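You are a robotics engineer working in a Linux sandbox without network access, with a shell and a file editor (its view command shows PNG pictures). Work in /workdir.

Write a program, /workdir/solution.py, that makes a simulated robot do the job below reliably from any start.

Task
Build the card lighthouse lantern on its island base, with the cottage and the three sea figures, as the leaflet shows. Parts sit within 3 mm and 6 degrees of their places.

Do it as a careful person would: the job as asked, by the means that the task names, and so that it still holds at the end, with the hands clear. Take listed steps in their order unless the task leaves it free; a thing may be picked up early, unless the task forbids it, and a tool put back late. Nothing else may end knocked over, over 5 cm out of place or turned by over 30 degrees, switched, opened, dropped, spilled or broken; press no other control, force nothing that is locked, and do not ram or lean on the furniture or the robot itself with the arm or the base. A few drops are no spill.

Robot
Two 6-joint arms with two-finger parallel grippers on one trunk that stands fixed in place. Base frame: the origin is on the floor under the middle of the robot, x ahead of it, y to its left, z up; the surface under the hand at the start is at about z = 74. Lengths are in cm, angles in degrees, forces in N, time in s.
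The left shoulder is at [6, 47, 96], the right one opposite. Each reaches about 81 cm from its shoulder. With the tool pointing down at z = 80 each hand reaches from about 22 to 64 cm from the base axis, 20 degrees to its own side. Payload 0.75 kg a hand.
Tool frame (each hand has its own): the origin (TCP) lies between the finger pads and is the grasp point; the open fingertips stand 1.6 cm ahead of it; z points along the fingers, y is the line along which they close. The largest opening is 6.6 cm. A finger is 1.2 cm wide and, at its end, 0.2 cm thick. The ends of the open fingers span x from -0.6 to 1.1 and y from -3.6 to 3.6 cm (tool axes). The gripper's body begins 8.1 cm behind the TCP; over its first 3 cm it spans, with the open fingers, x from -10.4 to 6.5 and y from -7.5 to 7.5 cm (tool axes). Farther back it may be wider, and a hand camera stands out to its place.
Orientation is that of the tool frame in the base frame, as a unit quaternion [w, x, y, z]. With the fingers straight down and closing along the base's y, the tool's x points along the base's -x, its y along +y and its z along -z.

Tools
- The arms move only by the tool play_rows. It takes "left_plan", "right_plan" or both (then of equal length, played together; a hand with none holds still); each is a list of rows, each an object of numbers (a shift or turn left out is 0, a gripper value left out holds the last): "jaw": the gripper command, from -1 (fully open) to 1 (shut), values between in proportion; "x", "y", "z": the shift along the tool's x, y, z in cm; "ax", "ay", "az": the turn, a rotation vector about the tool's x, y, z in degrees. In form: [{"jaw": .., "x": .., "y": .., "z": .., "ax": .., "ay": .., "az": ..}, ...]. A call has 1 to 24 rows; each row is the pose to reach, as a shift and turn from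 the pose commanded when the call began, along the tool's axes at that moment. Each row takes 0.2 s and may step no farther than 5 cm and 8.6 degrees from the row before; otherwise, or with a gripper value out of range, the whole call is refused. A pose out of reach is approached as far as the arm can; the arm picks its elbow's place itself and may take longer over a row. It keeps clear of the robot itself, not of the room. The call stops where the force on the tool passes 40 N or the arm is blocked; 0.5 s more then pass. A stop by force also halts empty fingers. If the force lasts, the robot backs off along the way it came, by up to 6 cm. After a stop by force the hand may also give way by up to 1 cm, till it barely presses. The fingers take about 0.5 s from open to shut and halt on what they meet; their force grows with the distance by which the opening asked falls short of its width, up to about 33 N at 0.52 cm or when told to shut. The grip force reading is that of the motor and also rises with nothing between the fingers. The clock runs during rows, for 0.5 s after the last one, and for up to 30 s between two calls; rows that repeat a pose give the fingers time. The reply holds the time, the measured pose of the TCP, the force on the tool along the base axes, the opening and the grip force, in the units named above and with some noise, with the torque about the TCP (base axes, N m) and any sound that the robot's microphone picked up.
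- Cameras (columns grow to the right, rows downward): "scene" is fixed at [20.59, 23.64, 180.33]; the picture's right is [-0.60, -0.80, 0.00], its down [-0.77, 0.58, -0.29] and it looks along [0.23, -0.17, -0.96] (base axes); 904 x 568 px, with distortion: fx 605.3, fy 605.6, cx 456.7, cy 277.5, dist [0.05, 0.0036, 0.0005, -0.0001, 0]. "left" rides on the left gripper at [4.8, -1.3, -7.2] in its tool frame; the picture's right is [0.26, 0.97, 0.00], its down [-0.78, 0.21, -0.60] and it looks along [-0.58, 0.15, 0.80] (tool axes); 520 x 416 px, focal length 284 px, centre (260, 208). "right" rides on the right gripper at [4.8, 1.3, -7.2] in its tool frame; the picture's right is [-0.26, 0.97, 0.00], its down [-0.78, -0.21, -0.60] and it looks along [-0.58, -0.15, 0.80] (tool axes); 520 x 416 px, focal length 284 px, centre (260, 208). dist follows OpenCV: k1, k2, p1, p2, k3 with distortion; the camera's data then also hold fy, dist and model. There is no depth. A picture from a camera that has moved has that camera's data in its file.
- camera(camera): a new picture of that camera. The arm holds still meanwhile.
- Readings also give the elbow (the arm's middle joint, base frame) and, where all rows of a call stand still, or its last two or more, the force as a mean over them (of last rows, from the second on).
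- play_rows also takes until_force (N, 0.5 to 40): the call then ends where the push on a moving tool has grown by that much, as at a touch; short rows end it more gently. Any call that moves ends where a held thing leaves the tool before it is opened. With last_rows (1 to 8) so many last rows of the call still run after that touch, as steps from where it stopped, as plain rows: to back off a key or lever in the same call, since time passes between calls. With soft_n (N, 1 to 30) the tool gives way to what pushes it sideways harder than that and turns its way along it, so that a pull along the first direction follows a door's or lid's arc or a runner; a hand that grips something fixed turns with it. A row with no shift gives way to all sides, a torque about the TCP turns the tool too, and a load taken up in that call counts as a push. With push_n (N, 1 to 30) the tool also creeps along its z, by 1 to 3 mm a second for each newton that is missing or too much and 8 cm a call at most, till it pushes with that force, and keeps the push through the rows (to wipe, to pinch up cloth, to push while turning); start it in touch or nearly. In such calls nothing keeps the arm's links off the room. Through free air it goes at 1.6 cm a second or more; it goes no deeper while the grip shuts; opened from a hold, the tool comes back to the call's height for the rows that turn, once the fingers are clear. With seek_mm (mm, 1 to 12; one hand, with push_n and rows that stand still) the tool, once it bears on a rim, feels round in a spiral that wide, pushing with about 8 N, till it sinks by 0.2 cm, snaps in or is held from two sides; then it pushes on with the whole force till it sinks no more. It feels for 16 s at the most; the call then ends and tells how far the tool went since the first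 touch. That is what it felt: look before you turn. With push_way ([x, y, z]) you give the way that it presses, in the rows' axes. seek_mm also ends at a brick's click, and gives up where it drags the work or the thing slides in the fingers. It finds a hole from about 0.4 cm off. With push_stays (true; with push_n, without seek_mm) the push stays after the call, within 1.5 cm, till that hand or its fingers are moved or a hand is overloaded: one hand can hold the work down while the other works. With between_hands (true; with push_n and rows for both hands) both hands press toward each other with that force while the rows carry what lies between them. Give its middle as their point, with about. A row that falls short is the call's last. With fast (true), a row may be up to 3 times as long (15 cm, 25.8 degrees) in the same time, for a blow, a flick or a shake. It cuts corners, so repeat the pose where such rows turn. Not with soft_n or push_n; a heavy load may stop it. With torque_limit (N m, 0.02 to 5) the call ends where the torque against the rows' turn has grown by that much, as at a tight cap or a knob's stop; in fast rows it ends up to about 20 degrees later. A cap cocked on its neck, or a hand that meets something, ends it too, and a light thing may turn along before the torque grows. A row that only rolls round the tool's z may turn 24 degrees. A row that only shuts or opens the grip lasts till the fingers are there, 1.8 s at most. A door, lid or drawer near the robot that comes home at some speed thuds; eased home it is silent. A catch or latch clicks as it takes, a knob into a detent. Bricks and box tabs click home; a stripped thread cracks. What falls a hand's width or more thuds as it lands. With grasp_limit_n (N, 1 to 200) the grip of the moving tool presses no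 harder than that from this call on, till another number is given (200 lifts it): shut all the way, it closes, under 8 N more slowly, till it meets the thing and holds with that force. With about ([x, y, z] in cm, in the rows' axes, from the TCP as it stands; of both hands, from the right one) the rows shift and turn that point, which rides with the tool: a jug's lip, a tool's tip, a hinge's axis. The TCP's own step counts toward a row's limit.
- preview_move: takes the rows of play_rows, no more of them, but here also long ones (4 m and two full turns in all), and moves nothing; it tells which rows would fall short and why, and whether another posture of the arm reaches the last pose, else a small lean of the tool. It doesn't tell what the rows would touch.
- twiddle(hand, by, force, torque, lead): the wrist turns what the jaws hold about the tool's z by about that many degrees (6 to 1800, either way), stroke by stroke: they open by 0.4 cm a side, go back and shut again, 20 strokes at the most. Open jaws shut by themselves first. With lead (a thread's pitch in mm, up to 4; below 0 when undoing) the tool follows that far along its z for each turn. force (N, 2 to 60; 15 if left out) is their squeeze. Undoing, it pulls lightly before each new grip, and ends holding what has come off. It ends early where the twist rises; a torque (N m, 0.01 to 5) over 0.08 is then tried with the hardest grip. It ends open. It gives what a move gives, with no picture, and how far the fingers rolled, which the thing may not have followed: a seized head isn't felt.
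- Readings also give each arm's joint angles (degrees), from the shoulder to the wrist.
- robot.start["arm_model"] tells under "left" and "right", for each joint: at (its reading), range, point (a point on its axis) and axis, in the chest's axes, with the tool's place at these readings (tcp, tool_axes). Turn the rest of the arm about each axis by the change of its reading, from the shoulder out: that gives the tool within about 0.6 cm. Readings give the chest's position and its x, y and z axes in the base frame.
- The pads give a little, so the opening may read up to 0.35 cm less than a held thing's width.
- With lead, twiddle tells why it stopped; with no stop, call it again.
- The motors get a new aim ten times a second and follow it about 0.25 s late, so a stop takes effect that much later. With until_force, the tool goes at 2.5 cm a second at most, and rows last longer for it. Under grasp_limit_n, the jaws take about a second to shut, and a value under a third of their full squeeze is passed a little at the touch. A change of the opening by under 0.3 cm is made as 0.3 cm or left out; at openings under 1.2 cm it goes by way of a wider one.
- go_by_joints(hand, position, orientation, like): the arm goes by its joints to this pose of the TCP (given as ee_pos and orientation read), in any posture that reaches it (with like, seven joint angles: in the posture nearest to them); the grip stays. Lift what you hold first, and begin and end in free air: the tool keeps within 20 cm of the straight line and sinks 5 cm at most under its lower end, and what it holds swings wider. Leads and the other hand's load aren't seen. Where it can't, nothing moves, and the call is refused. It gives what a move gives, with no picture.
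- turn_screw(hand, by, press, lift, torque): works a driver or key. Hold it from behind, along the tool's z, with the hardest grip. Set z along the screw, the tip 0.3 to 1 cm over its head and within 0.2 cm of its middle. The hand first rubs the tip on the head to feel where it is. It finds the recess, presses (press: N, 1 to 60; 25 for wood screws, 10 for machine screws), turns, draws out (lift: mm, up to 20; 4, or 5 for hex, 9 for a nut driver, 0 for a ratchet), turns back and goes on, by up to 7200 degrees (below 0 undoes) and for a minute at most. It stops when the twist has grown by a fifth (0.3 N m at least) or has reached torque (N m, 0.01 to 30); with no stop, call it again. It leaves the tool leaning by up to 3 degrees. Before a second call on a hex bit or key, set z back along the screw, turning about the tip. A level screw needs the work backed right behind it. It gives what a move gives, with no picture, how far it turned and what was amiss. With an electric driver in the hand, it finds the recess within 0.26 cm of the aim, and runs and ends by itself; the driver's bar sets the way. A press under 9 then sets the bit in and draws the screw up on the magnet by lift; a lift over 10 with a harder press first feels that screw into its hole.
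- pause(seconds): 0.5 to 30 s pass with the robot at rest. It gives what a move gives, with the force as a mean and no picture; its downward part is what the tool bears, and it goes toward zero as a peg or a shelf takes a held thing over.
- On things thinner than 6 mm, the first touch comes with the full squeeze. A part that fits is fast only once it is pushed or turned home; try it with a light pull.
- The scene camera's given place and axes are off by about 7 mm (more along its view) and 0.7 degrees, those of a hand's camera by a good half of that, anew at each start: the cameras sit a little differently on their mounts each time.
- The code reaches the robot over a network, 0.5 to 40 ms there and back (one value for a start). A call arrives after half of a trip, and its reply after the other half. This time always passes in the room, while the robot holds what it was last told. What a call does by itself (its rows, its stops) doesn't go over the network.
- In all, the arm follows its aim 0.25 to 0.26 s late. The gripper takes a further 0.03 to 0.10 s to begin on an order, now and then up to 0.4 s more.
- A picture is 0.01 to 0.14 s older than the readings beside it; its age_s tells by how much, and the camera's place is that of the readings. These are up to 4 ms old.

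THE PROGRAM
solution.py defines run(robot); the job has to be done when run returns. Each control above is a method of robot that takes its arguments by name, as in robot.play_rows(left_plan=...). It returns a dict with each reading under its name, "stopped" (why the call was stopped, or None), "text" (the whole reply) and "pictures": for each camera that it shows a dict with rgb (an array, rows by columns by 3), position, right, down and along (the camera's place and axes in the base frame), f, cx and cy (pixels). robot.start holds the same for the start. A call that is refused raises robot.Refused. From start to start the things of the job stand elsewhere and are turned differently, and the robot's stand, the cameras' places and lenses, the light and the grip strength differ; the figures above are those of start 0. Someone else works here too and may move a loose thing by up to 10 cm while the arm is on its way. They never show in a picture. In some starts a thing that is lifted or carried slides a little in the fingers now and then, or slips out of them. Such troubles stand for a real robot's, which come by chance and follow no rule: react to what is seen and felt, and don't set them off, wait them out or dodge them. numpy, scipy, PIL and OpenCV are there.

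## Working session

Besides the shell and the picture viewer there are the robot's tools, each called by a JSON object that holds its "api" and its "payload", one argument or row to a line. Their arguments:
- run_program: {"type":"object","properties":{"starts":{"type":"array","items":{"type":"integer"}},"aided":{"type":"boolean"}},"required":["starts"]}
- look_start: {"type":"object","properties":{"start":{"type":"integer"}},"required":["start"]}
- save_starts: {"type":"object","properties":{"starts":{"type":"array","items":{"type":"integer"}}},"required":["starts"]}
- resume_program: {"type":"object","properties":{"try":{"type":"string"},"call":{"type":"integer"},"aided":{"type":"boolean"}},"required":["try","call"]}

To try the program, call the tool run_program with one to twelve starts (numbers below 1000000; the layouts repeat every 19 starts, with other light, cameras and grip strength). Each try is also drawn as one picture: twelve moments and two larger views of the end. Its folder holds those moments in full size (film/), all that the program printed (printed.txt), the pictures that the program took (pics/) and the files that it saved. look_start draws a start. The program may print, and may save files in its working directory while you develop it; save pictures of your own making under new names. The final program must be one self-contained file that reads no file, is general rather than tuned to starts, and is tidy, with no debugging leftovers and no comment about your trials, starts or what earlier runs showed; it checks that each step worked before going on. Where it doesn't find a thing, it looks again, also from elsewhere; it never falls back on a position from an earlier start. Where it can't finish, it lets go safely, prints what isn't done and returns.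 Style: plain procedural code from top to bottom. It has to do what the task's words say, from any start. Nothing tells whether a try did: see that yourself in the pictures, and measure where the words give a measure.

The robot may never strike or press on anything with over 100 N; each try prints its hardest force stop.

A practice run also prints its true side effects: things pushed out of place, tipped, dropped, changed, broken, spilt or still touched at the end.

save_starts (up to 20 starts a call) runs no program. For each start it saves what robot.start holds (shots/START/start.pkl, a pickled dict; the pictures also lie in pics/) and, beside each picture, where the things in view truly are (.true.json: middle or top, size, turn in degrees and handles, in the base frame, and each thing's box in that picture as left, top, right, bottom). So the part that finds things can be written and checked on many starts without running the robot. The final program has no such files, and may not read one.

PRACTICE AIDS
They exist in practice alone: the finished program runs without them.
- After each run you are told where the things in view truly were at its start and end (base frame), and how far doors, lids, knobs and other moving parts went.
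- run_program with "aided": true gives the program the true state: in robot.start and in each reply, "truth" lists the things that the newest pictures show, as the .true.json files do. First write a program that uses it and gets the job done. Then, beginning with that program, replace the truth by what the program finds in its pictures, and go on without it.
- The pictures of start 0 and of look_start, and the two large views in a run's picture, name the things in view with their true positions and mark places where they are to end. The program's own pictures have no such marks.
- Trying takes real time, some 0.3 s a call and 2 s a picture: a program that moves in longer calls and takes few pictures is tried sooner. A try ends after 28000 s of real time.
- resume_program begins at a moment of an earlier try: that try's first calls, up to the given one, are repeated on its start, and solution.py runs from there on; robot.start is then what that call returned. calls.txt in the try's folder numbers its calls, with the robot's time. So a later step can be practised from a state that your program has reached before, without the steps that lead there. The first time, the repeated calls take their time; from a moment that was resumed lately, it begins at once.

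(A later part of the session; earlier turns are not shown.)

```bash
cd /workdir; cat runs/008*/log.txt | cut -c1-170 | grep -v "sight.*sd \[[0-9. ]*\]XX" | head -120
```

```text
0|0|0 mount left 0.85 [-0.25 0.34 0.74 -0.02 0.17 0.03]
0|0|0 mount right 0.96 [-0.04 0.27 -0.06 0.11 0.08 -0.16]
0|0|0 travel right [27.71 -14.41 121.59 -0.53 62.83 2.91] 1
1|2|2 travel left [-42.05 23.62 81.13 -0.27 70.25 3.03] 1
3|4|3 PIC 1 left [0.89 0.93 1.00]
3|4|5   identify [48.75 5.00 76.70] ('island',) False 0.70 island
3|4|6   sight left island 0.98 431 [0.02 0.00 0.42 0.15 -1.77 0.10] sd [1.84 1.73 2.01 1.80 1.89 2.74]
3|4|7   identify [43.00 19.25 76.70] ('drum1', 'drum3', 'drum5', 'dome') False 0.88 dome
3|4|7   sight left dome 0.94 152 [0.00 0.00 -0.00 -0.09 -0.13 0.47] sd [0.61 0.61 0.35 4.00 4.00 4.11]
3|4|8   identify [68.75 28.25 76.70] ('drum1', 'drum3', 'drum5', 'dome') False 0.86 drum5
3|4|8   sight left drum5 0.98 72 [0.01 0.01 -0.01 -0.05 0.19 0.25] sd [0.50 0.67 0.36 4.00 4.00 4.11]
3|4|8   identify [57.50 14.00 76.70] ('drum1', 'drum3', 'drum5', 'dome') False 0.76 drum1
3|4|9   sight left drum1 0.89 67 [-0.06 0.01 0.07 0.06 -0.07 0.10] sd [0.45 0.44 0.35 4.00 4.00 4.04]
3|4|9   identify [35.00 -11.75 76.70] ('drum1', 'drum3', 'drum5', 'dome') False 0.09 dome
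3|4|10   identify [39.50 8.25 76.70] ('drum2', 'drum4') False 0.95 drum4
3|4|10   sight left drum4 1.00 202 [0.00 0.00 0.01 0.03 -0.05 0.96] sd [0.44 0.44 0.35 4.00 4.00 4.04]
3|4|10   identify [63.00 -18.00 76.70] ('drum2', 'drum4') False 0.13 drum2
3|4|11   identify [42.75 5.75 76.70] ('drum2', 'drum4') False 0.95 drum4
3|4|12   identify [34.75 -8.00 76.70] ('gallery', 'glazing', 'roof') False 0.54 roof
3|4|13   sight left roof 0.68 38 [-0.00 -0.05 -0.06 -0.37 -0.32 0.22] sd [0.49 0.45 0.35 4.00 4.00 4.03]
3|4|15   identify [52.50 23.75 76.70] ('gallery', 'glazing', 'roof') False 0.76 glazing
3|4|15   sight left glazing 0.79 298 [0.00 0.00 -0.01 -0.01 0.02 -0.69] sd [0.42 0.41 0.35 4.00 4.00 4.02]
3|4|17   identify [56.00 25.75 76.70] ('gallery', 'glazing', 'roof') False 0.72 glazing
3|4|18   identify [34.50 -4.00 76.70] ('gallery', 'glazing', 'roof') False 0.14 roof
3|4|18   identify [52.25 15.50 76.70] ('light',) False 0.86 light
3|4|18   sight left light 0.95 101 [-0.06 0.01 0.09 -0.09 -0.27 -0.18] sd [0.40 0.39 0.35 4.00 4.00 4.02]
3|4|19   identify [59.25 -20.50 76.70] ('gable',) False 0.64 gable
3|4|19   sight left gable a 0.65 63 [0.02 -0.03 0.00 0.03 -0.35 0.29] sd [0.42 0.33 0.07 0.51 1.01 2.04]
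3|4|19 travel left [-49.96 -2.22 117.26 0.28 58.86 10.97] 1
5|21|28 PIC 2 left [0.96 0.95 1.01]
5|21|28   sight left island 0.92 409 [-0.32 -0.39 0.14 0.10 -0.00 -0.01] sd [0.17 0.20 0.21 0.28 0.28 0.29]
5|21|29   identify [39.50 34.50 76.70] ('drum1', 'drum3', 'drum5', 'dome') False 0.83 drum3
5|21|29   sight left drum3 1.00 46 [-0.02 -0.01 0.03 0.37 0.31 0.86] sd [0.41 0.39 0.36 4.00 4.00 4.01]
5|21|29 travel left [-19.43 -26.31 139.55 0.13 60.72 12.15] 1
7|25|31 PIC 3 left [0.98 0.99 1.04]
7|25|31   sight left island 0.94 120 [-0.24 -0.01 -0.06 0.05 -0.00 -0.19] sd [0.27 0.19 0.27 0.27 0.28 0.26]
7|25|32   identify [51.50 40.25 76.70] ('drum2', 'drum4') False 0.93 drum2
7|25|32   sight left drum2 1.00 128 [-0.00 0.00 0.00 0.07 -0.06 -0.60] sd [0.40 0.39 0.36 4.00 4.00 4.01]
7|25|32   identify [64.50 43.75 76.70] ('drum2', 'drum4') False 0.09 drum2
7|25|32   identify [50.75 59.50 76.70] ('drum2', 'drum4') False 0.14 drum2
7|25|33   identify [29.25 38.50 76.70] ('drum2', 'drum4') False 0.50 drum2
7|25|33   identify [32.50 35.25 76.70] ('drum2', 'drum4') False 0.45 drum2
7|25|33   identify [53.50 36.75 76.70] ('drum2', 'drum4') False 0 None
7|25|35   identify [31.00 37.25 76.70] ('gallery', 'glazing', 'roof') False 0.90 gallery
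7|25|36   sight left gallery 0.94 294 [0.02 -0.01 -0.04 0.07 -0.14 -1.68] sd [0.39 0.38 0.37 4.00 4.00 4.01]
7|25|37   identify [61.00 43.50 76.70] ('gallery', 'glazing', 'roof') False 0.16 roof
7|25|38   identify [65.00 44.25 76.70] ('gallery', 'glazing', 'roof') False 0.21 roof
7|25|38   identify [62.75 42.75 76.70] ('gable',) False 0.22 gable
7|25|38   identify [50.75 58.50 76.70] ('gable',) False 0.10 gable
7|25|38   identify [61.00 43.50 76.70] ('whale',) False 0.05 whale
7|25|38 travel left [-15.94 17.82 89.91 1.30 66.18 0.29] 1
9|34|43 PIC 4 left [0.94 0.93 0.98]
9|34|43   sight left island 1.00 93 [-0.01 0.17 -0.01 -0.01 0.01 0.07] sd [0.22 0.15 0.21 0.28 0.30 0.29]
9|34|44   identify [60.75 55.50 76.70] ('gable',) False 0.07 gable
9|34|44   identify [63.50 41.75 76.70] ('gable',) False 0.14 gable
9|34|44   identify [57.00 46.25 76.70] ('gable',) False 0.03 gable
9|34|44   identify [65.75 59.00 76.70] ('gable',) False 0.04 gable
9|34|44   identify [55.00 55.50 76.70] ('gable',) False 0.02 gable
9|34|44   identify [55.75 50.25 76.70] ('gable',) False 0.06 gable
9|34|45   identify [58.25 50.50 76.70] ('whale',) False 0.02 whale
9|34|45   identify [55.50 53.50 76.70] ('whale',) False 0.03 whale
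9|34|45   identify [58.25 46.50 76.70] ('whale',) False 0.09 whale
9|34|45   identify [61.25 53.25 76.70] ('whale',) False 0.04 whale
9|34|45   identify [62.00 57.25 76.70] ('whale',) False 0.13 whale
9|34|45   identify [67.25 61.75 76.70] ('whale',) False 0.01 whale
9|34|45 travel left [-27.71 -14.41 121.59 0.53 62.83 -2.91] 1
10|38|47 travel right [42.67 22.54 80.69 0.21 71.77 -2.39] 1
12|40|49 PIC 5 right [1.06 1.07 1.15]
12|40|49   sight right island 0.94 418 [0.74 1.66 0.58 1.08 -1.64 1.89] sd [1.61 1.58 1.87 1.81 1.89 1.89]
12|40|49   identify [60.25 -31.00 76.70] ('gable',) False 0.72 gable
12|40|50   sight right gable b 0.77 118 [0.01 -0.00 -0.01 0.03 -0.09 0.06] sd [0.37 0.32 0.10 0.52 1.01 2.01]
12|40|50   identify [63.75 -33.00 76.70] ('gable',) False 0 None
12|40|50   identify [60.50 -24.50 76.70] ('gable',) False 0.59 gable
12|40|50   identify [44.50 -22.75 76.70] ('gable',) False 0.06 gable
12|40|50   identify [44.25 -20.75 76.70] ('whale',) False 0.83 whale
12|40|50   sight right whale 0.89 145 [0.00 -0.01 -0.00 0.02 -0.00 -0.04] sd [0.34 0.32 0.08 0.52 1.01 2.01]
12|40|50 travel right [50.66 -2.56 115.29 0.75 60.42 -11.53] 1
14|43|53 PIC 6 right [1.14 1.15 1.24]
14|43|53   sight right island 0.95 415 [0.05 -0.33 -0.08 -0.19 0.03 -0.17] sd [0.15 0.20 0.19 0.28 0.28 0.28]
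14|43|53   identify [51.75 -31.00 76.70] ('wall', 'boat') False 0.47 wall
14|43|54   identify [51.75 -21.00 76.70] ('wall', 'boat') False 0.45 wall
14|43|54   identify [46.00 -31.75 76.70] ('seahorse',) False 0.61 seahorse
14|43|54   sight right seahorse 0.67 132 [0.04 -0.01 -0.05 0.47 0.34 0.38] sd [0.34 0.32 0.09 0.55 1.01 2.00]
14|43|54 travel right [20.56 -26.30 137.51 0.58 62.05 -11.25] 1
16|47|57 PIC 7 right [1.01 1.01 1.07]
16|47|57   sight right island 0.89 288 [-0.05 0.07 0.31 0.41 0.04 0.13] sd [0.24 0.20 0.25 0.27 0.28 0.26]
16|47|57   identify [51.75 -31.00 76.70] ('wall', 'boat') False 0.47 wall
16|47|57 travel right [16.98 18.19 87.38 -0.11 67.51 0.35] 1
18|50|59 PIC 8 right [0.94 0.94 1.01]
18|50|59   sight right island 0.96 129 [0.07 -0.01 0.29 0.34 0.03 0.07] sd [0.20 0.15 0.18 0.28 0.29 0.28]
18|50|59 travel right [27.71 -14.41 121.59 -0.53 62.83 2.91] 1
19|52|60 travel left [-34.49 29.71 82.67 1.22 66.51 -3.17] 1
21|54|62 PIC 9 left [0.88 0.88 0.93]
21|54|62   sight left island 1.00 191 [-0.01 -0.06 -0.03 -0.04 0.03 -0.08] sd [0.16 0.11 0.15 0.30 0.31 0.30]
21|54|62 travel left [-57.45 21.53 96.44 1.16 60.90 3.94] 1
23|56|64 PIC 10 left [0.86 0.86 0.90]
23|56|64   sight left island 0.88 388 [-0.03 -0.10 0.07 0.02 -0.14 0.13] sd [0.11 0.13 0.12 0.24 0.24 0.23]
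23|56|64   identify [52.00 -21.00 76.70] ('wall', 'boat') False 0.43 wall
23|56|65   identify [52.00 -21.00 76.70] ('wall', 'boat') False 0.43 wall
23|56|65 travel left [-38.96 -3.86 132.17 1.26 50.47 -7.67] 1
25|59|67 PIC 11 left [1.00 1.00 1.05]
25|59|67   sight left island 0.97 293 [-0.17 0.13 0.08 -0.13 0.10 0.01] sd [0.18 0.15 0.19 0.25 0.25 0.25]
25|59|67 travel left [-8.03 5.84 119.84 1.09 53.19 8.37] 1
27|61|69 PIC 12 left [0.91 0.92 0.97]
27|61|69   sight left island 0.98 45 [-0.06 0.06 -0.12 0.08 -0.07 -0.14] sd [0.20 0.11 0.20 0.24 0.25 0.23]
27|61|69 travel left [-39.60 46.00 58.83 4.15 59.26 -9.28] 1
29|64|71 PIC 13 left [0.87 0.85 0.89]
29|64|71   sight left island 0.93 364 [0.13 -0.08 -0.05 0.14 -0.12 0.15] sd [0.13 0.11 0.12 0.27 0.27 0.27]
29|64|71 travel left [-20.28 32.52 83.61 3.35 47.70 -5.21] 1
31|66|73 PIC 14 left [0.86 0.85 0.90]
31|66|73   sight left island 1.00 43 [-0.03 0.15 -0.06 0.16 -0.00 -0.05] sd [0.15 0.08 0.14 0.23 0.24 0.23]
31|66|73 travel left [-27.71 -14.41 121.59 0.53 62.83 -2.91] 1
32|68|75 travel right [35.38 29.84 80.30 0.04 67.91 3.75] 1
34|70|76 PIC 15 right [1.02 1.02 1.10]
34|70|77   sight right island 0.95 339 [0.08 0.01 -0.02 0.04 0.04 0.05] sd [0.14 0.11 0.13 0.31 0.30 0.30]
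34|70|77   identify [52.00 -31.00 76.70] ('wall', 'boat') False 0.68 wall
34|70|77   sight right wall a 0.72 158 [0.00 0.00 -0.00 0.03 0.07 0.02] sd [0.33 0.31 0.07 0.51 1.01 2.01]
34|70|77 travel right [58.00 21.03 94.99 0.02 62.06 -3.65] 1
36|73|79 PIC 16 right [1.04 1.05 1.14]
36|73|79   sight right island 0.91 337 [-0.02 -0.12 0.00 -0.31 -0.23 -0.07] sd [0.10 0.13 0.11 0.23 0.24 0.23]
```

```bash
cd /workdir; ls; ls dev tmp runs; wc -l dev/*.py
```

```text
dev
pics
runs
shots
solution.py
start0
tmp
dev:
build.py
calib.py
core.py
hooks.py
kin0.py
lib0.py
m_survey.py
p0_head.py
p1_shapes.py
p1b_dims.py
p2_vision.py
p3_arm.py
p4_belief.py
p5_plan.py
p9_run.py

runs:
002_start0
003_start0
004_start0
005_start14
006_start14
007_start14
008_start14

tmp:
a.png
b.png
ba.py
coast.py
e1.py
e2.py
f1.py
f2.py
g.py
k1.py
k2.py
k3.py
leaf.png
m1.png
m2.png
m3.png
mont.py
mounts.pk
ortho.py
pk.py
plot.py
poses4.pk
sfm.py
t1.py
w1.pk
w1.py
w2.pk
w2.py
w3.py
w4.pk
w4.py
w5.pk
w5.py
w6.py
w7.py
w8.pk
w8.py
zoom.py
   11 dev/build.py
   70 dev/calib.py
   31 dev/core.py
   40 dev/hooks.py
   51 dev/kin0.py
   35 dev/lib0.py
    5 dev/m_survey.py
   61 dev/p0_head.py
  115 dev/p1_shapes.py
  168 dev/p1b_dims.py
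  234 dev/p2_vision.py
  136 dev/p3_arm.py
  252 dev/p4_belief.py
  180 dev/p5_plan.py
   21 dev/p9_run.py
 1410 total
```

```bash
cd /workdir/dev; cat p0_head.py p1_shapes.py p1b_dims.py
```

```text
"""Build the card lighthouse lantern: cottage, tower and sea figures, in the leaflet's order.

Lengths are in cm, angles in degrees, and a pose is a 4 x 4 matrix.  Every part is found by fitting a
model of its shape to the pictures, and is steered to its seat by the camera of the hand that holds it.
"""
import cv2
import numpy as np
from numpy.lib.stride_tricks import sliding_window_view
from scipy.ndimage import gaussian_filter1d
from scipy.spatial import ConvexHull
from scipy.spatial.transform import Rotation

inv, norm = np.linalg.inv, np.linalg.norm
X, Y, Z = np.eye(3)


# ---------------------------------------------------------------- poses

def pose(shift=(0, 0, 0), turn=(0, 0, 0)):
    """The pose of a shift and a rotation vector."""
    T = np.eye(4)
    T[:3, :3] = cv2.Rodrigues(np.radians(np.array(turn, float)))[0]
    T[:3, 3] = shift
    return T


def apply(T, points):
    return np.asarray(points, float) @ T[:3, :3].T + T[:3, 3]


def turn_of(R):
    return np.degrees(Rotation.from_matrix(R[:3, :3]).as_rotvec())


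def gap(A, B):
    """Shift and turn, along the base axes, that take pose B to pose A."""
    return np.r_[A[:3, 3] - B[:3, 3], turn_of(A[:3, :3] @ B[:3, :3].T)]


def nudged(T, step):
    """Pose T after a shift and a turn about its own origin, both along the base axes."""
    return pose(T[:3, 3] + step[:3], step[3:]) @ pose(-T[:3, 3]) @ T


def unit(v):
    return v / (norm(v, axis=-1, keepdims=True) + 1e-12)


def angle(a, b):
    return np.degrees(np.arctan2(norm(np.cross(a, b)), np.dot(a, b)))


def swing(a, b):
    """The shortest rotation vector from direction a to direction b."""
    return unit(np.cross(a, b)) * angle(a, b)


def heading(v):
    return np.degrees(np.arctan2(v[1], v[0]))


# ---------------------------------------------------------------- shapes of the kit and the gripper

PAINT = dict(
    backdrop=(170, 165, 155), table=(200, 172, 136), mat=(81, 107, 96), wood=(192, 168, 131),
    paper=(235, 235, 217), sea=(116, 154, 194), foam=(220, 228, 226), sand=(219, 215, 168),
    side=(58, 80, 116), tan=(192, 178, 150), lining=(147, 137, 108), slot=(30, 34, 42), hole=(0, 0, 0),
    red=(180, 84, 68), white=(222, 222, 208), navy=(65, 69, 100), yellow=(228, 197, 84),
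    orange=(290, 200, 68), gable=(140, 167, 193), wall=(205, 208, 191), pane=(212, 198, 137),
    frame=(80, 85, 115), pale=(148, 168, 199), whale=(56, 66, 127), ochre=(190, 173, 100),
    amber=(172, 125, 47), sail=(206, 213, 204), brick=(136, 61, 46), cut=(205, 195, 168), finger=(52, 51, 46))
PAINT_NAMES = list(PAINT)
COLOURS = np.array(list(PAINT.values()), np.float32)


def triangles(corners):
    """Cut a flat polygon into triangles by clipping its ears."""
    P = np.array(corners, float)
    up = np.cross(P, np.roll(P, -1, 0)).sum(0)
    out = []
    while len(P) > 3:
        for i in range(len(P)):
            ear = P[[i - 1, i, (i + 1) % len(P)]]
            sides = np.roll(ear, -1, 0) - ear
            inside = (np.cross(sides, P[:, None] - ear) @ up > 1e-9).all(1)
            if np.cross(sides[0], sides[1]) @ up > 0 and not inside.any():
                break
        out.append(ear)
        P = np.delete(P, i, 0)
    return out + [P]


def flat(corners, paint):
    return [(t, paint) for t in triangles(corners)]


def band(low, high, paint):
    """The faces between two closed loops of equally many points."""
    return [(np.array(t, float), paint) for i in range(len(low))
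            for t in ((low[i - 1], low[i], high[i]), (low[i - 1], high[i], high[i - 1]))]


def level(points, z):
    return [(x, y, z) for x, y in points]


def oblong(x0, x1, y0, y1):
    return [(x0, y0), (x1, y0), (x1, y1), (x0, y1)]


def block(x0, x1, y0, y1, z0, z1, paint, top=None):
    low, high = level(oblong(x0, x1, y0, y1), z0), level(oblong(x0, x1, y0, y1), z1)
    return band(low, high, paint) + flat(high, top or paint)


def ring(radius, z, count=32):
    a = np.arange(count) * 2 * np.pi / count
    return np.c_[radius * np.cos(a), radius * np.sin(a), np.full(count, z)]


def lathe(profile):
    """A round body from (radius, height, paint of the stretch that ends here)."""
    return [face for (r0, z0, _), (r1, z1, paint) in zip(profile, profile[1:])
            for face in band(ring(r0, z0), ring(r1, z1), paint)]


def card(outline, paint, back, prints):
    """A 2 mm card that stands in its y-z plane; outlines are drawn as seen from the front (-x)."""
    def face(points, x):
        return [(x, -u, v) for u, v in points]
    faces = flat(face(outline, -.1), paint) + flat(face(outline, .1), back)
    faces += band(face(outline, -.1), face(outline, .1), 'cut')
    for layer, (points, ink) in enumerate(prints):
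        for side in (-1, 1) if back == paint else (-1,):
            faces += flat(face(points, side * (.101 + .0004 * layer)), ink)
    return faces


def mirrored(half):
    return list(half) + [(-u, v) for u, v in half[::-1] if u]


def moved(faces, T):
    return [(apply(T, t), paint) for t, paint in faces]


def mesh(faces, spacing=.1):
    """Triangles with their paints, and points along all the edges that can show in a picture."""
    faces = [(t, p) for t, p in faces if norm(np.cross(t[1] - t[0], t[2] - t[0])) > 1e-7]
    tris = np.array([t for t, _ in faces])
    paint = np.array([PAINT_NAMES.index(p) for _, p in faces])
    normals = unit(np.cross(tris[:, 1] - tris[:, 0], tris[:, 2] - tris[:, 0]))
    users = {}
    for k, corners in enumerate(np.round(tris, 4).tolist()):
        for i in range(3):
            users.setdefault(tuple(sorted((tuple(corners[i - 1]), tuple(corners[i - 2])))), []).append((k, i))
    edges, sharp, points, edge_of = [], [], [], []
    for (a, b), used in users.items():
        (k, i), (m, j) = used[0], used[-1]
        bend = abs(normals[k] @ normals[m])
        marked = len(used) != 2 or paint[k] != paint[m] or bend < .6
        if marked or bend < .9999:
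            count = int(np.ceil(norm(np.subtract(b, a)) / spacing))
            points.append(a + np.outer((np.arange(count) + .5) / count, np.subtract(b, a)))
            edge_of += [len(edges)] * count
            edges.append((a, b, tris[k, i], tris[m, j]))
            sharp.append(marked)
    corners = tris.reshape(-1, 3)
    centre = (corners.min(0) + corners.max(0)) / 2
    return dict(tris=tris, paint=paint, normals=normals, edges=np.array(edges), sharp=np.array(sharp),
                points=np.vstack(points), edge_of=np.array(edge_of), centre=centre,
                radius=norm(corners - centre, axis=1).max())


@@SHAPES@@

TABLE, MAT = 74., 74.9
DECK = 1.56
ISLAND = (6.65, 12.05)
MAT_EDGES = (-20.47, 11.4, -32.92, 32.93)
CORNER = dict(i=0.03, o=.73, l=2.2, h=.73)
SPIGOT = (2.2, 6.22)
GABLE_SLOTS = ((2.38, -2.44), (2.38, -7.96))
FIGURE_SLOTS = dict(whale=(-4.615, 7.615), seahorse=(-4.615, 0.), boat=(-4.615, -7.615))
COAST = [(6.65, 10.12), (5.75, 10.77), (4.56, 10.84), (4.11, 11.24), (3.36, 11.58), (2.63, 11.63), (1.88, 11.36), (1.1, 10.8), (0.2, 10.78), (-0.46, 10.5), (-1.04, 9.82), (-1.42, 9.01), (-1.75, 7.35), (-1.81, 5.93), (-2.16, 4.77), (-2.45, 2.66), (-2.46, 1.22), (-2.17, -1.62), (-2.29, -4.87), (-2.16, -6.38), (-1.93, -7.37), (-1.52, -8.33), (-0.79, -9.31), (-0.0, -10.69), (0.48, -11.18), (1.08, -11.49), (1.89, -11.45), (2.92, -10.83), (3.41, -11.15), (3.89, -11.43), (4.7, -11.48), (5.31, -11.22), (6.07, -10.26), (6.65, -9.0)]
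DRUMS = (3., 2.8, 2.6, 2.4, 2.2)
DRUM = dict(h=2.585, top=3.2, taper=.184, wall=.415, bevel=.15, drop=.14, rim=.36, s0=2.6, h0=.6)
SLOT = dict(w=.225, l=1.44, w2=.125, l2=1.34, d1=.05, d2=.15)
TAB = [(-1.6, 1), (-1.3, 1), (-1.3, .1), (-1.22, 0), (1.22, 0), (1.3, .1), (1.3, 1), (1.6, 1)]
GALLERY = dict(socket=1.65, foot=2.05, r=2.83, z1=.73, deck=.92, ring=1.665, ring2=1.52, well=1.275, zr=1.51, zr1=1.37, floor=.92, ri=2.586, ro=2.84, z2=1.8, top=1.97)
LIGHT = dict(r=1.2, h=1.95, b=.11, f0=.25, f1=.39, z1=2.26, f2=.25, z2=2.82, top=3.1)
GLAZING = dict(inner=1.69, lower=1.69, low=.74, high=3.2, r=1.995, top=3.95)
DOME = dict(plug=1.64, b=.13, z0=.55, r=2.3, z1=1.38, neck=.31, z2=2.85, ball=.47, z3=3.41, cap=.32, top=3.77)
ROOF = dict(half=3.26, rise=2.55, tx=.09, tz=.13, ridge=2.82, chimney=.705, length=4.14, top=4.98)
GABLE = [(1.22, 0), (1.3, .1), (1.3, 1), (2.79, 1), (2.79, 5), (2.2, 5.46), (2.14, 5.35), (2.14, 2.97), (1.86, 2.97),
         (1.85, 5.4), (1.55, 5.96), (0, 7.17)]
WALL = [(2.52, 0), (2.62, .4), (2.62, 2), (2.89, 2), (2.89, .4), (3., 0), (3.61, 0), (3.61, 4)]
WHALE = [(3.02, 4.22), (-1.97, 4.6), (-2.61, 2.78), (-2.52, 2.07)]
SEAHORSE = [(1.34, 4.17), (.86, 5.85), (.36, 6.3), (-.4, 6.34), (-1.59, 5.26)]
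BOAT = [(2.58, 2.57), (.35, 6.24), (.1, 6.34), (-.75, 6.07), (-2.28, 2.48)]
WHALE_PRINT = [(-2.5, 2.7), (-2.3, 2.1), (-1.7, 1.65), (-.7, 1.45), (.9, 1.57), (1.85, 2.05), (2.25, 2.8), (2.18, 3.4), (2.8, 4.1), (2.05, 3.88), (1.4, 4.12), (1.98, 3.4), (1.65, 2.8), (.95, 2.62), (.3, 2.9), (-.5, 3.55), (-1.3, 3.76), (-2.1, 3.45)]
SEAHORSE_PRINT = [(.5, 2.), (.65, 3.4), (.5, 4.4), (.85, 5.2), (.45, 6.05), (-.35, 6.15), (-1.35, 5.25), (-1.3, 5.05), (-.4, 5.4), (.05, 5.2), (-.55, 4.4), (-.68, 3.8), (-.4, 3.1), (.15, 2.4)]
BOAT_PRINT = [(-2.15, 2.43), (-1.62, 1.55), (1.62, 1.55), (2.38, 2.43), (.18, 2.43), (.18, 6.1), (.02, 6.1), (.02, 2.43)]
HOLDER = dict(w=.857, l=1.9, long=4.2, h=.9)
LEAFLET = dict(x=14.5, y0=-17.5, y1=17.5, dx=14., z0=-.7, z1=25.)
FINGER = [[-.122, .848, .012, .2, 1.54], [-2.102, 1.956, .551, 2.636, -4.]]
PALM = [(-2.2, 2.2, -7.6, 7.6, -10., -7.3), (-3.4, 3.4, -7.6, 7.6, -10.6, -9.6), (-10.4, -3., -2.3, 2.3, -13.8, -8.6),
        (2., 6.5, -2.5, 2.5, -9.4, -7.), (-3.6, 3., -3., 3., -23., -10.)]
KNUCKLE = dict(x=2.55, z=-5.82, r=.8, y0=.585, y1=2.8)
@@SPLIT@@

def slot_faces(T):
    loops = [level(oblong(-w, w, -h, h), z) for w, h, z in (
        (SLOT['w'], SLOT['l'], DECK + .009), (SLOT['w'], SLOT['l'], DECK - SLOT['d1']),
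        (SLOT['w2'], SLOT['l2'], DECK - SLOT['d2']), (SLOT['w2'], SLOT['l2'], .1))]
    faces = flat(loops[0], 'hole') + flat(loops[3], 'slot')
    for k, paint in enumerate(('slot', 'tan', 'slot')):
        faces += band(loops[k], loops[k + 1], paint)
    return moved(faces, T)


def spigot_profile(radius, z, top):
    return [(radius, z, 'tan'), (radius, top - DRUM['drop'], 'tan'), (radius - DRUM['bevel'], top, 'tan'), (0, top, 'tan')]


def island_faces():
    (a, b), c = ISLAND, CORNER
    faces = block(-a, a, -b, b, 0, DECK, 'side', 'sea')
    if len(COAST):
        coast = np.array(COAST)
        inward = unit(np.roll(coast, -1, 0) - np.roll(coast, 1, 0))[:, ::-1] * [-1, 1]
        beach = coast + .13 * inward
        beach[[0, -1], 0] = a
        faces += flat(level(coast, DECK + .003), 'foam') + flat(level(beach, DECK + .006), 'sand')
    faces += moved(lathe(spigot_profile(DRUM['s0'], DECK, DECK + DRUM['h0'])), pose((*SPIGOT, 0)))
    for spot in GABLE_SLOTS:
        faces += slot_faces(pose((*spot, 0), 90 * Z))
    for spot in FIGURE_SLOTS.values():
        faces += slot_faces(pose((*spot, 0)))
    for sx in (-1, 1):
        for sy in (-1, 1):
            corner = [(sx * (a + u), sy * (b + v)) for u, v in
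                      ((c['i'], c['i']), (-c['l'], c['i']), (-c['l'], c['o']), (c['o'], c['o']), (c['o'], -c['l']), (c['i'], -c['l']))]
            faces += band(level(corner, 0), level(corner, c['h']), 'wood') + flat(level(corner, c['h']), 'wood')
    return faces


def drum_faces(radius, paint):
    top = radius - DRUM['taper']
    return lathe([(0, 2.2, ''), (radius - DRUM['rim'] - .15, 2.2, 'lining'), (radius - DRUM['rim'], 0, 'lining'), (radius, 0, 'lining'), (top, DRUM['h'], paint),
                  (top - DRUM['wall'], DRUM['h'], paint)] + spigot_profile(top - DRUM['wall'], DRUM['h'], DRUM['top'])[1:])


def painted(profile, paint):
    return lathe([(r, z, paint) for r, z in profile])


def gallery_faces():
    g = GALLERY
    return painted([(0, .65), (g['socket'], .65), (g['socket'], 0), (g['foot'], 0), (g['r'], g['z1']), (g['r'], g['deck']), (g['ring'], g['deck']), (g['ring'], g['zr1']),
                    (g['ring2'], g['zr']), (g['well'], g['zr']), (g['well'], g['floor']), (0, g['floor'])], 'navy') + painted(
        [(g['ri'], g['z2']), (g['ro'], g['z2']), (g['ro'], g['top']), (g['ri'], g['top']), (g['ri'], g['z2'])], 'white')


def light_faces():
    g = LIGHT
    return painted([(0, 0), (g['r'] - g['b'], 0), (g['r'], g['b']), (g['r'], g['h']), (0, g['h'])], 'yellow') + painted(
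        [(g['f0'], g['h'] + .005), (g['f1'], g['z1']), (g['f2'], g['z2']), (0, g['top'])], 'orange')


def glazing_faces():
    g = GLAZING
    return [f for i, z0, z1 in ((g['lower'], 0, g['low']), (g['inner'], g['high'], g['top']))
            for f in painted([(i, z0), (g['r'], z0), (g['r'], z1), (i, z1), (i, z0)], 'navy')]


def dome_faces():
    g = DOME
    return painted([(0, 0), (g['plug'] - g['b'], 0), (g['plug'], g['b']), (g['plug'], g['z0']), (g['r'], g['z0']), (g['r'], g['z1']), (g['neck'], g['z2']),
                    (g['ball'], g['z3']), (g['cap'], g['top']), (0, g['top'])], 'red')


def roof_faces():
    w, c = ROOF['half'], ROOF['chimney']
    section = mirrored([(w, 0), (w + ROOF['tx'], ROOF['tz']), (0, ROOF['ridge'])]) + [(0, ROOF['rise'])]
    ends = [[(u, y, v) for u, v in section] for y in (-ROOF['length'], ROOF['length'])]
    eave = ROOF['ridge'] - c * (ROOF['ridge'] - ROOF['tz']) / (w + ROOF['tx']) + .005
    foot = [(-c, -c, eave), (0, -c, ROOF['ridge'] + .005), (c, -c, eave), (c, c, eave), (0, c, ROOF['ridge'] + .005), (-c, c, eave)]
    head = [(x, y, ROOF['top']) for x, y, _ in foot]
    return band(*ends, 'navy') + flat(ends[0], 'navy') + flat(ends[1], 'navy') + band(foot, head, 'red') + flat(head, 'red')


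def window(u, v):
    return [(oblong(u - .54, u + .54, v - .56, v + .56), 'frame')] + [
        (oblong(u + a - .21, u + a + .21, v + b - .22, v + b + .22), 'pane') for a in (-.245, .245) for b in (-.255, .255)]


def finger_faces(side):
    tip, root = [level(oblong(x0, x1, side * y0, side * y1), z) for x0, x1, y0, y1, z in FINGER]
    return flat(tip, 'finger') + band(tip, root, 'finger')


def knuckle_faces(side):
    k = KNUCKLE
    bow = [(k['x'] + k['r'] * np.cos(a), k['z'] + k['r'] * np.sin(a)) for a in np.radians(np.arange(-90, 91, 30))]
    section = [(-2.12, -4.), (-3.1, -7.3), (1.7, -7.3)] + bow + [(1.9, -4.)]
    ends = [[(x, side * y, z) for x, z in section] for y in (k['y0'], k['y1'])]
    return band(*ends, 'finger') + flat(ends[0], 'finger') + flat(ends[1], 'finger')


def leaflet_faces():
    x0, x1, y0, y1 = LEAFLET['x'], LEAFLET['x'] + LEAFLET['dx'], LEAFLET['y0'], LEAFLET['y1']
    z0, z1 = LEAFLET['z0'], LEAFLET['z1']
    return flat([(x0, y0, z0), (x0, y1, z0), (x1, y1, z1), (x1, y0, z1)], 'paper')


FACES = dict(
    table=lambda: flat(level(oblong(24, 110, -70, 90), TABLE), 'table'),
    mat=lambda: block(*MAT_EDGES, TABLE - MAT, 0, 'wood', 'mat'),
    island=island_faces,
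    leaflet=leaflet_faces,
    drum1=lambda: drum_faces(DRUMS[0], 'red'),
    drum2=lambda: drum_faces(DRUMS[1], 'white'),
    drum3=lambda: drum_faces(DRUMS[2], 'red'),
    drum4=lambda: drum_faces(DRUMS[3], 'white'),
    drum5=lambda: drum_faces(DRUMS[4], 'red'),
    gallery=gallery_faces,
    light=light_faces,
    glazing=glazing_faces,
    dome=dome_faces,
    roof=roof_faces,
    gable=lambda: card(mirrored(GABLE), 'gable', 'gable', window(0, 3.96)),
    wall=lambda: card(mirrored(WALL), 'wall', 'wall', window(-1.65, 2.11) + window(1.65, 2.11) + [(oblong(-.61, .61, .01, 2.65), 'brick')]),
    whale=lambda: card(TAB + WHALE, 'pale', 'lining', [(WHALE_PRINT, 'whale')]),
    seahorse=lambda: card(TAB + SEAHORSE, 'ochre', 'lining', [(SEAHORSE_PRINT, 'amber')]),
    boat=lambda: card(TAB + BOAT, 'sail', 'lining', [(BOAT_PRINT, 'brick')]),
    holder=lambda: block(-HOLDER['w'], HOLDER['w'], -HOLDER['l'], HOLDER['l'], 0, HOLDER['h'], 'wood'),
    long_holder=lambda: block(-HOLDER['w'], HOLDER['w'], -HOLDER['long'], HOLDER['long'], 0, HOLDER['h'], 'wood'),
    palm=lambda: [face for box in PALM for face in block(*box, 'finger')],
    finger_a=lambda: finger_faces(1),
    finger_b=lambda: finger_faces(-1),
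    knuckle_a=lambda: knuckle_faces(1),
    knuckle_b=lambda: knuckle_faces(-1))
SHAPES = {name: mesh(make(), dict(table=2., mat=.4, leaflet=.4).get(name, .1)) for name, make in FACES.items()}
```

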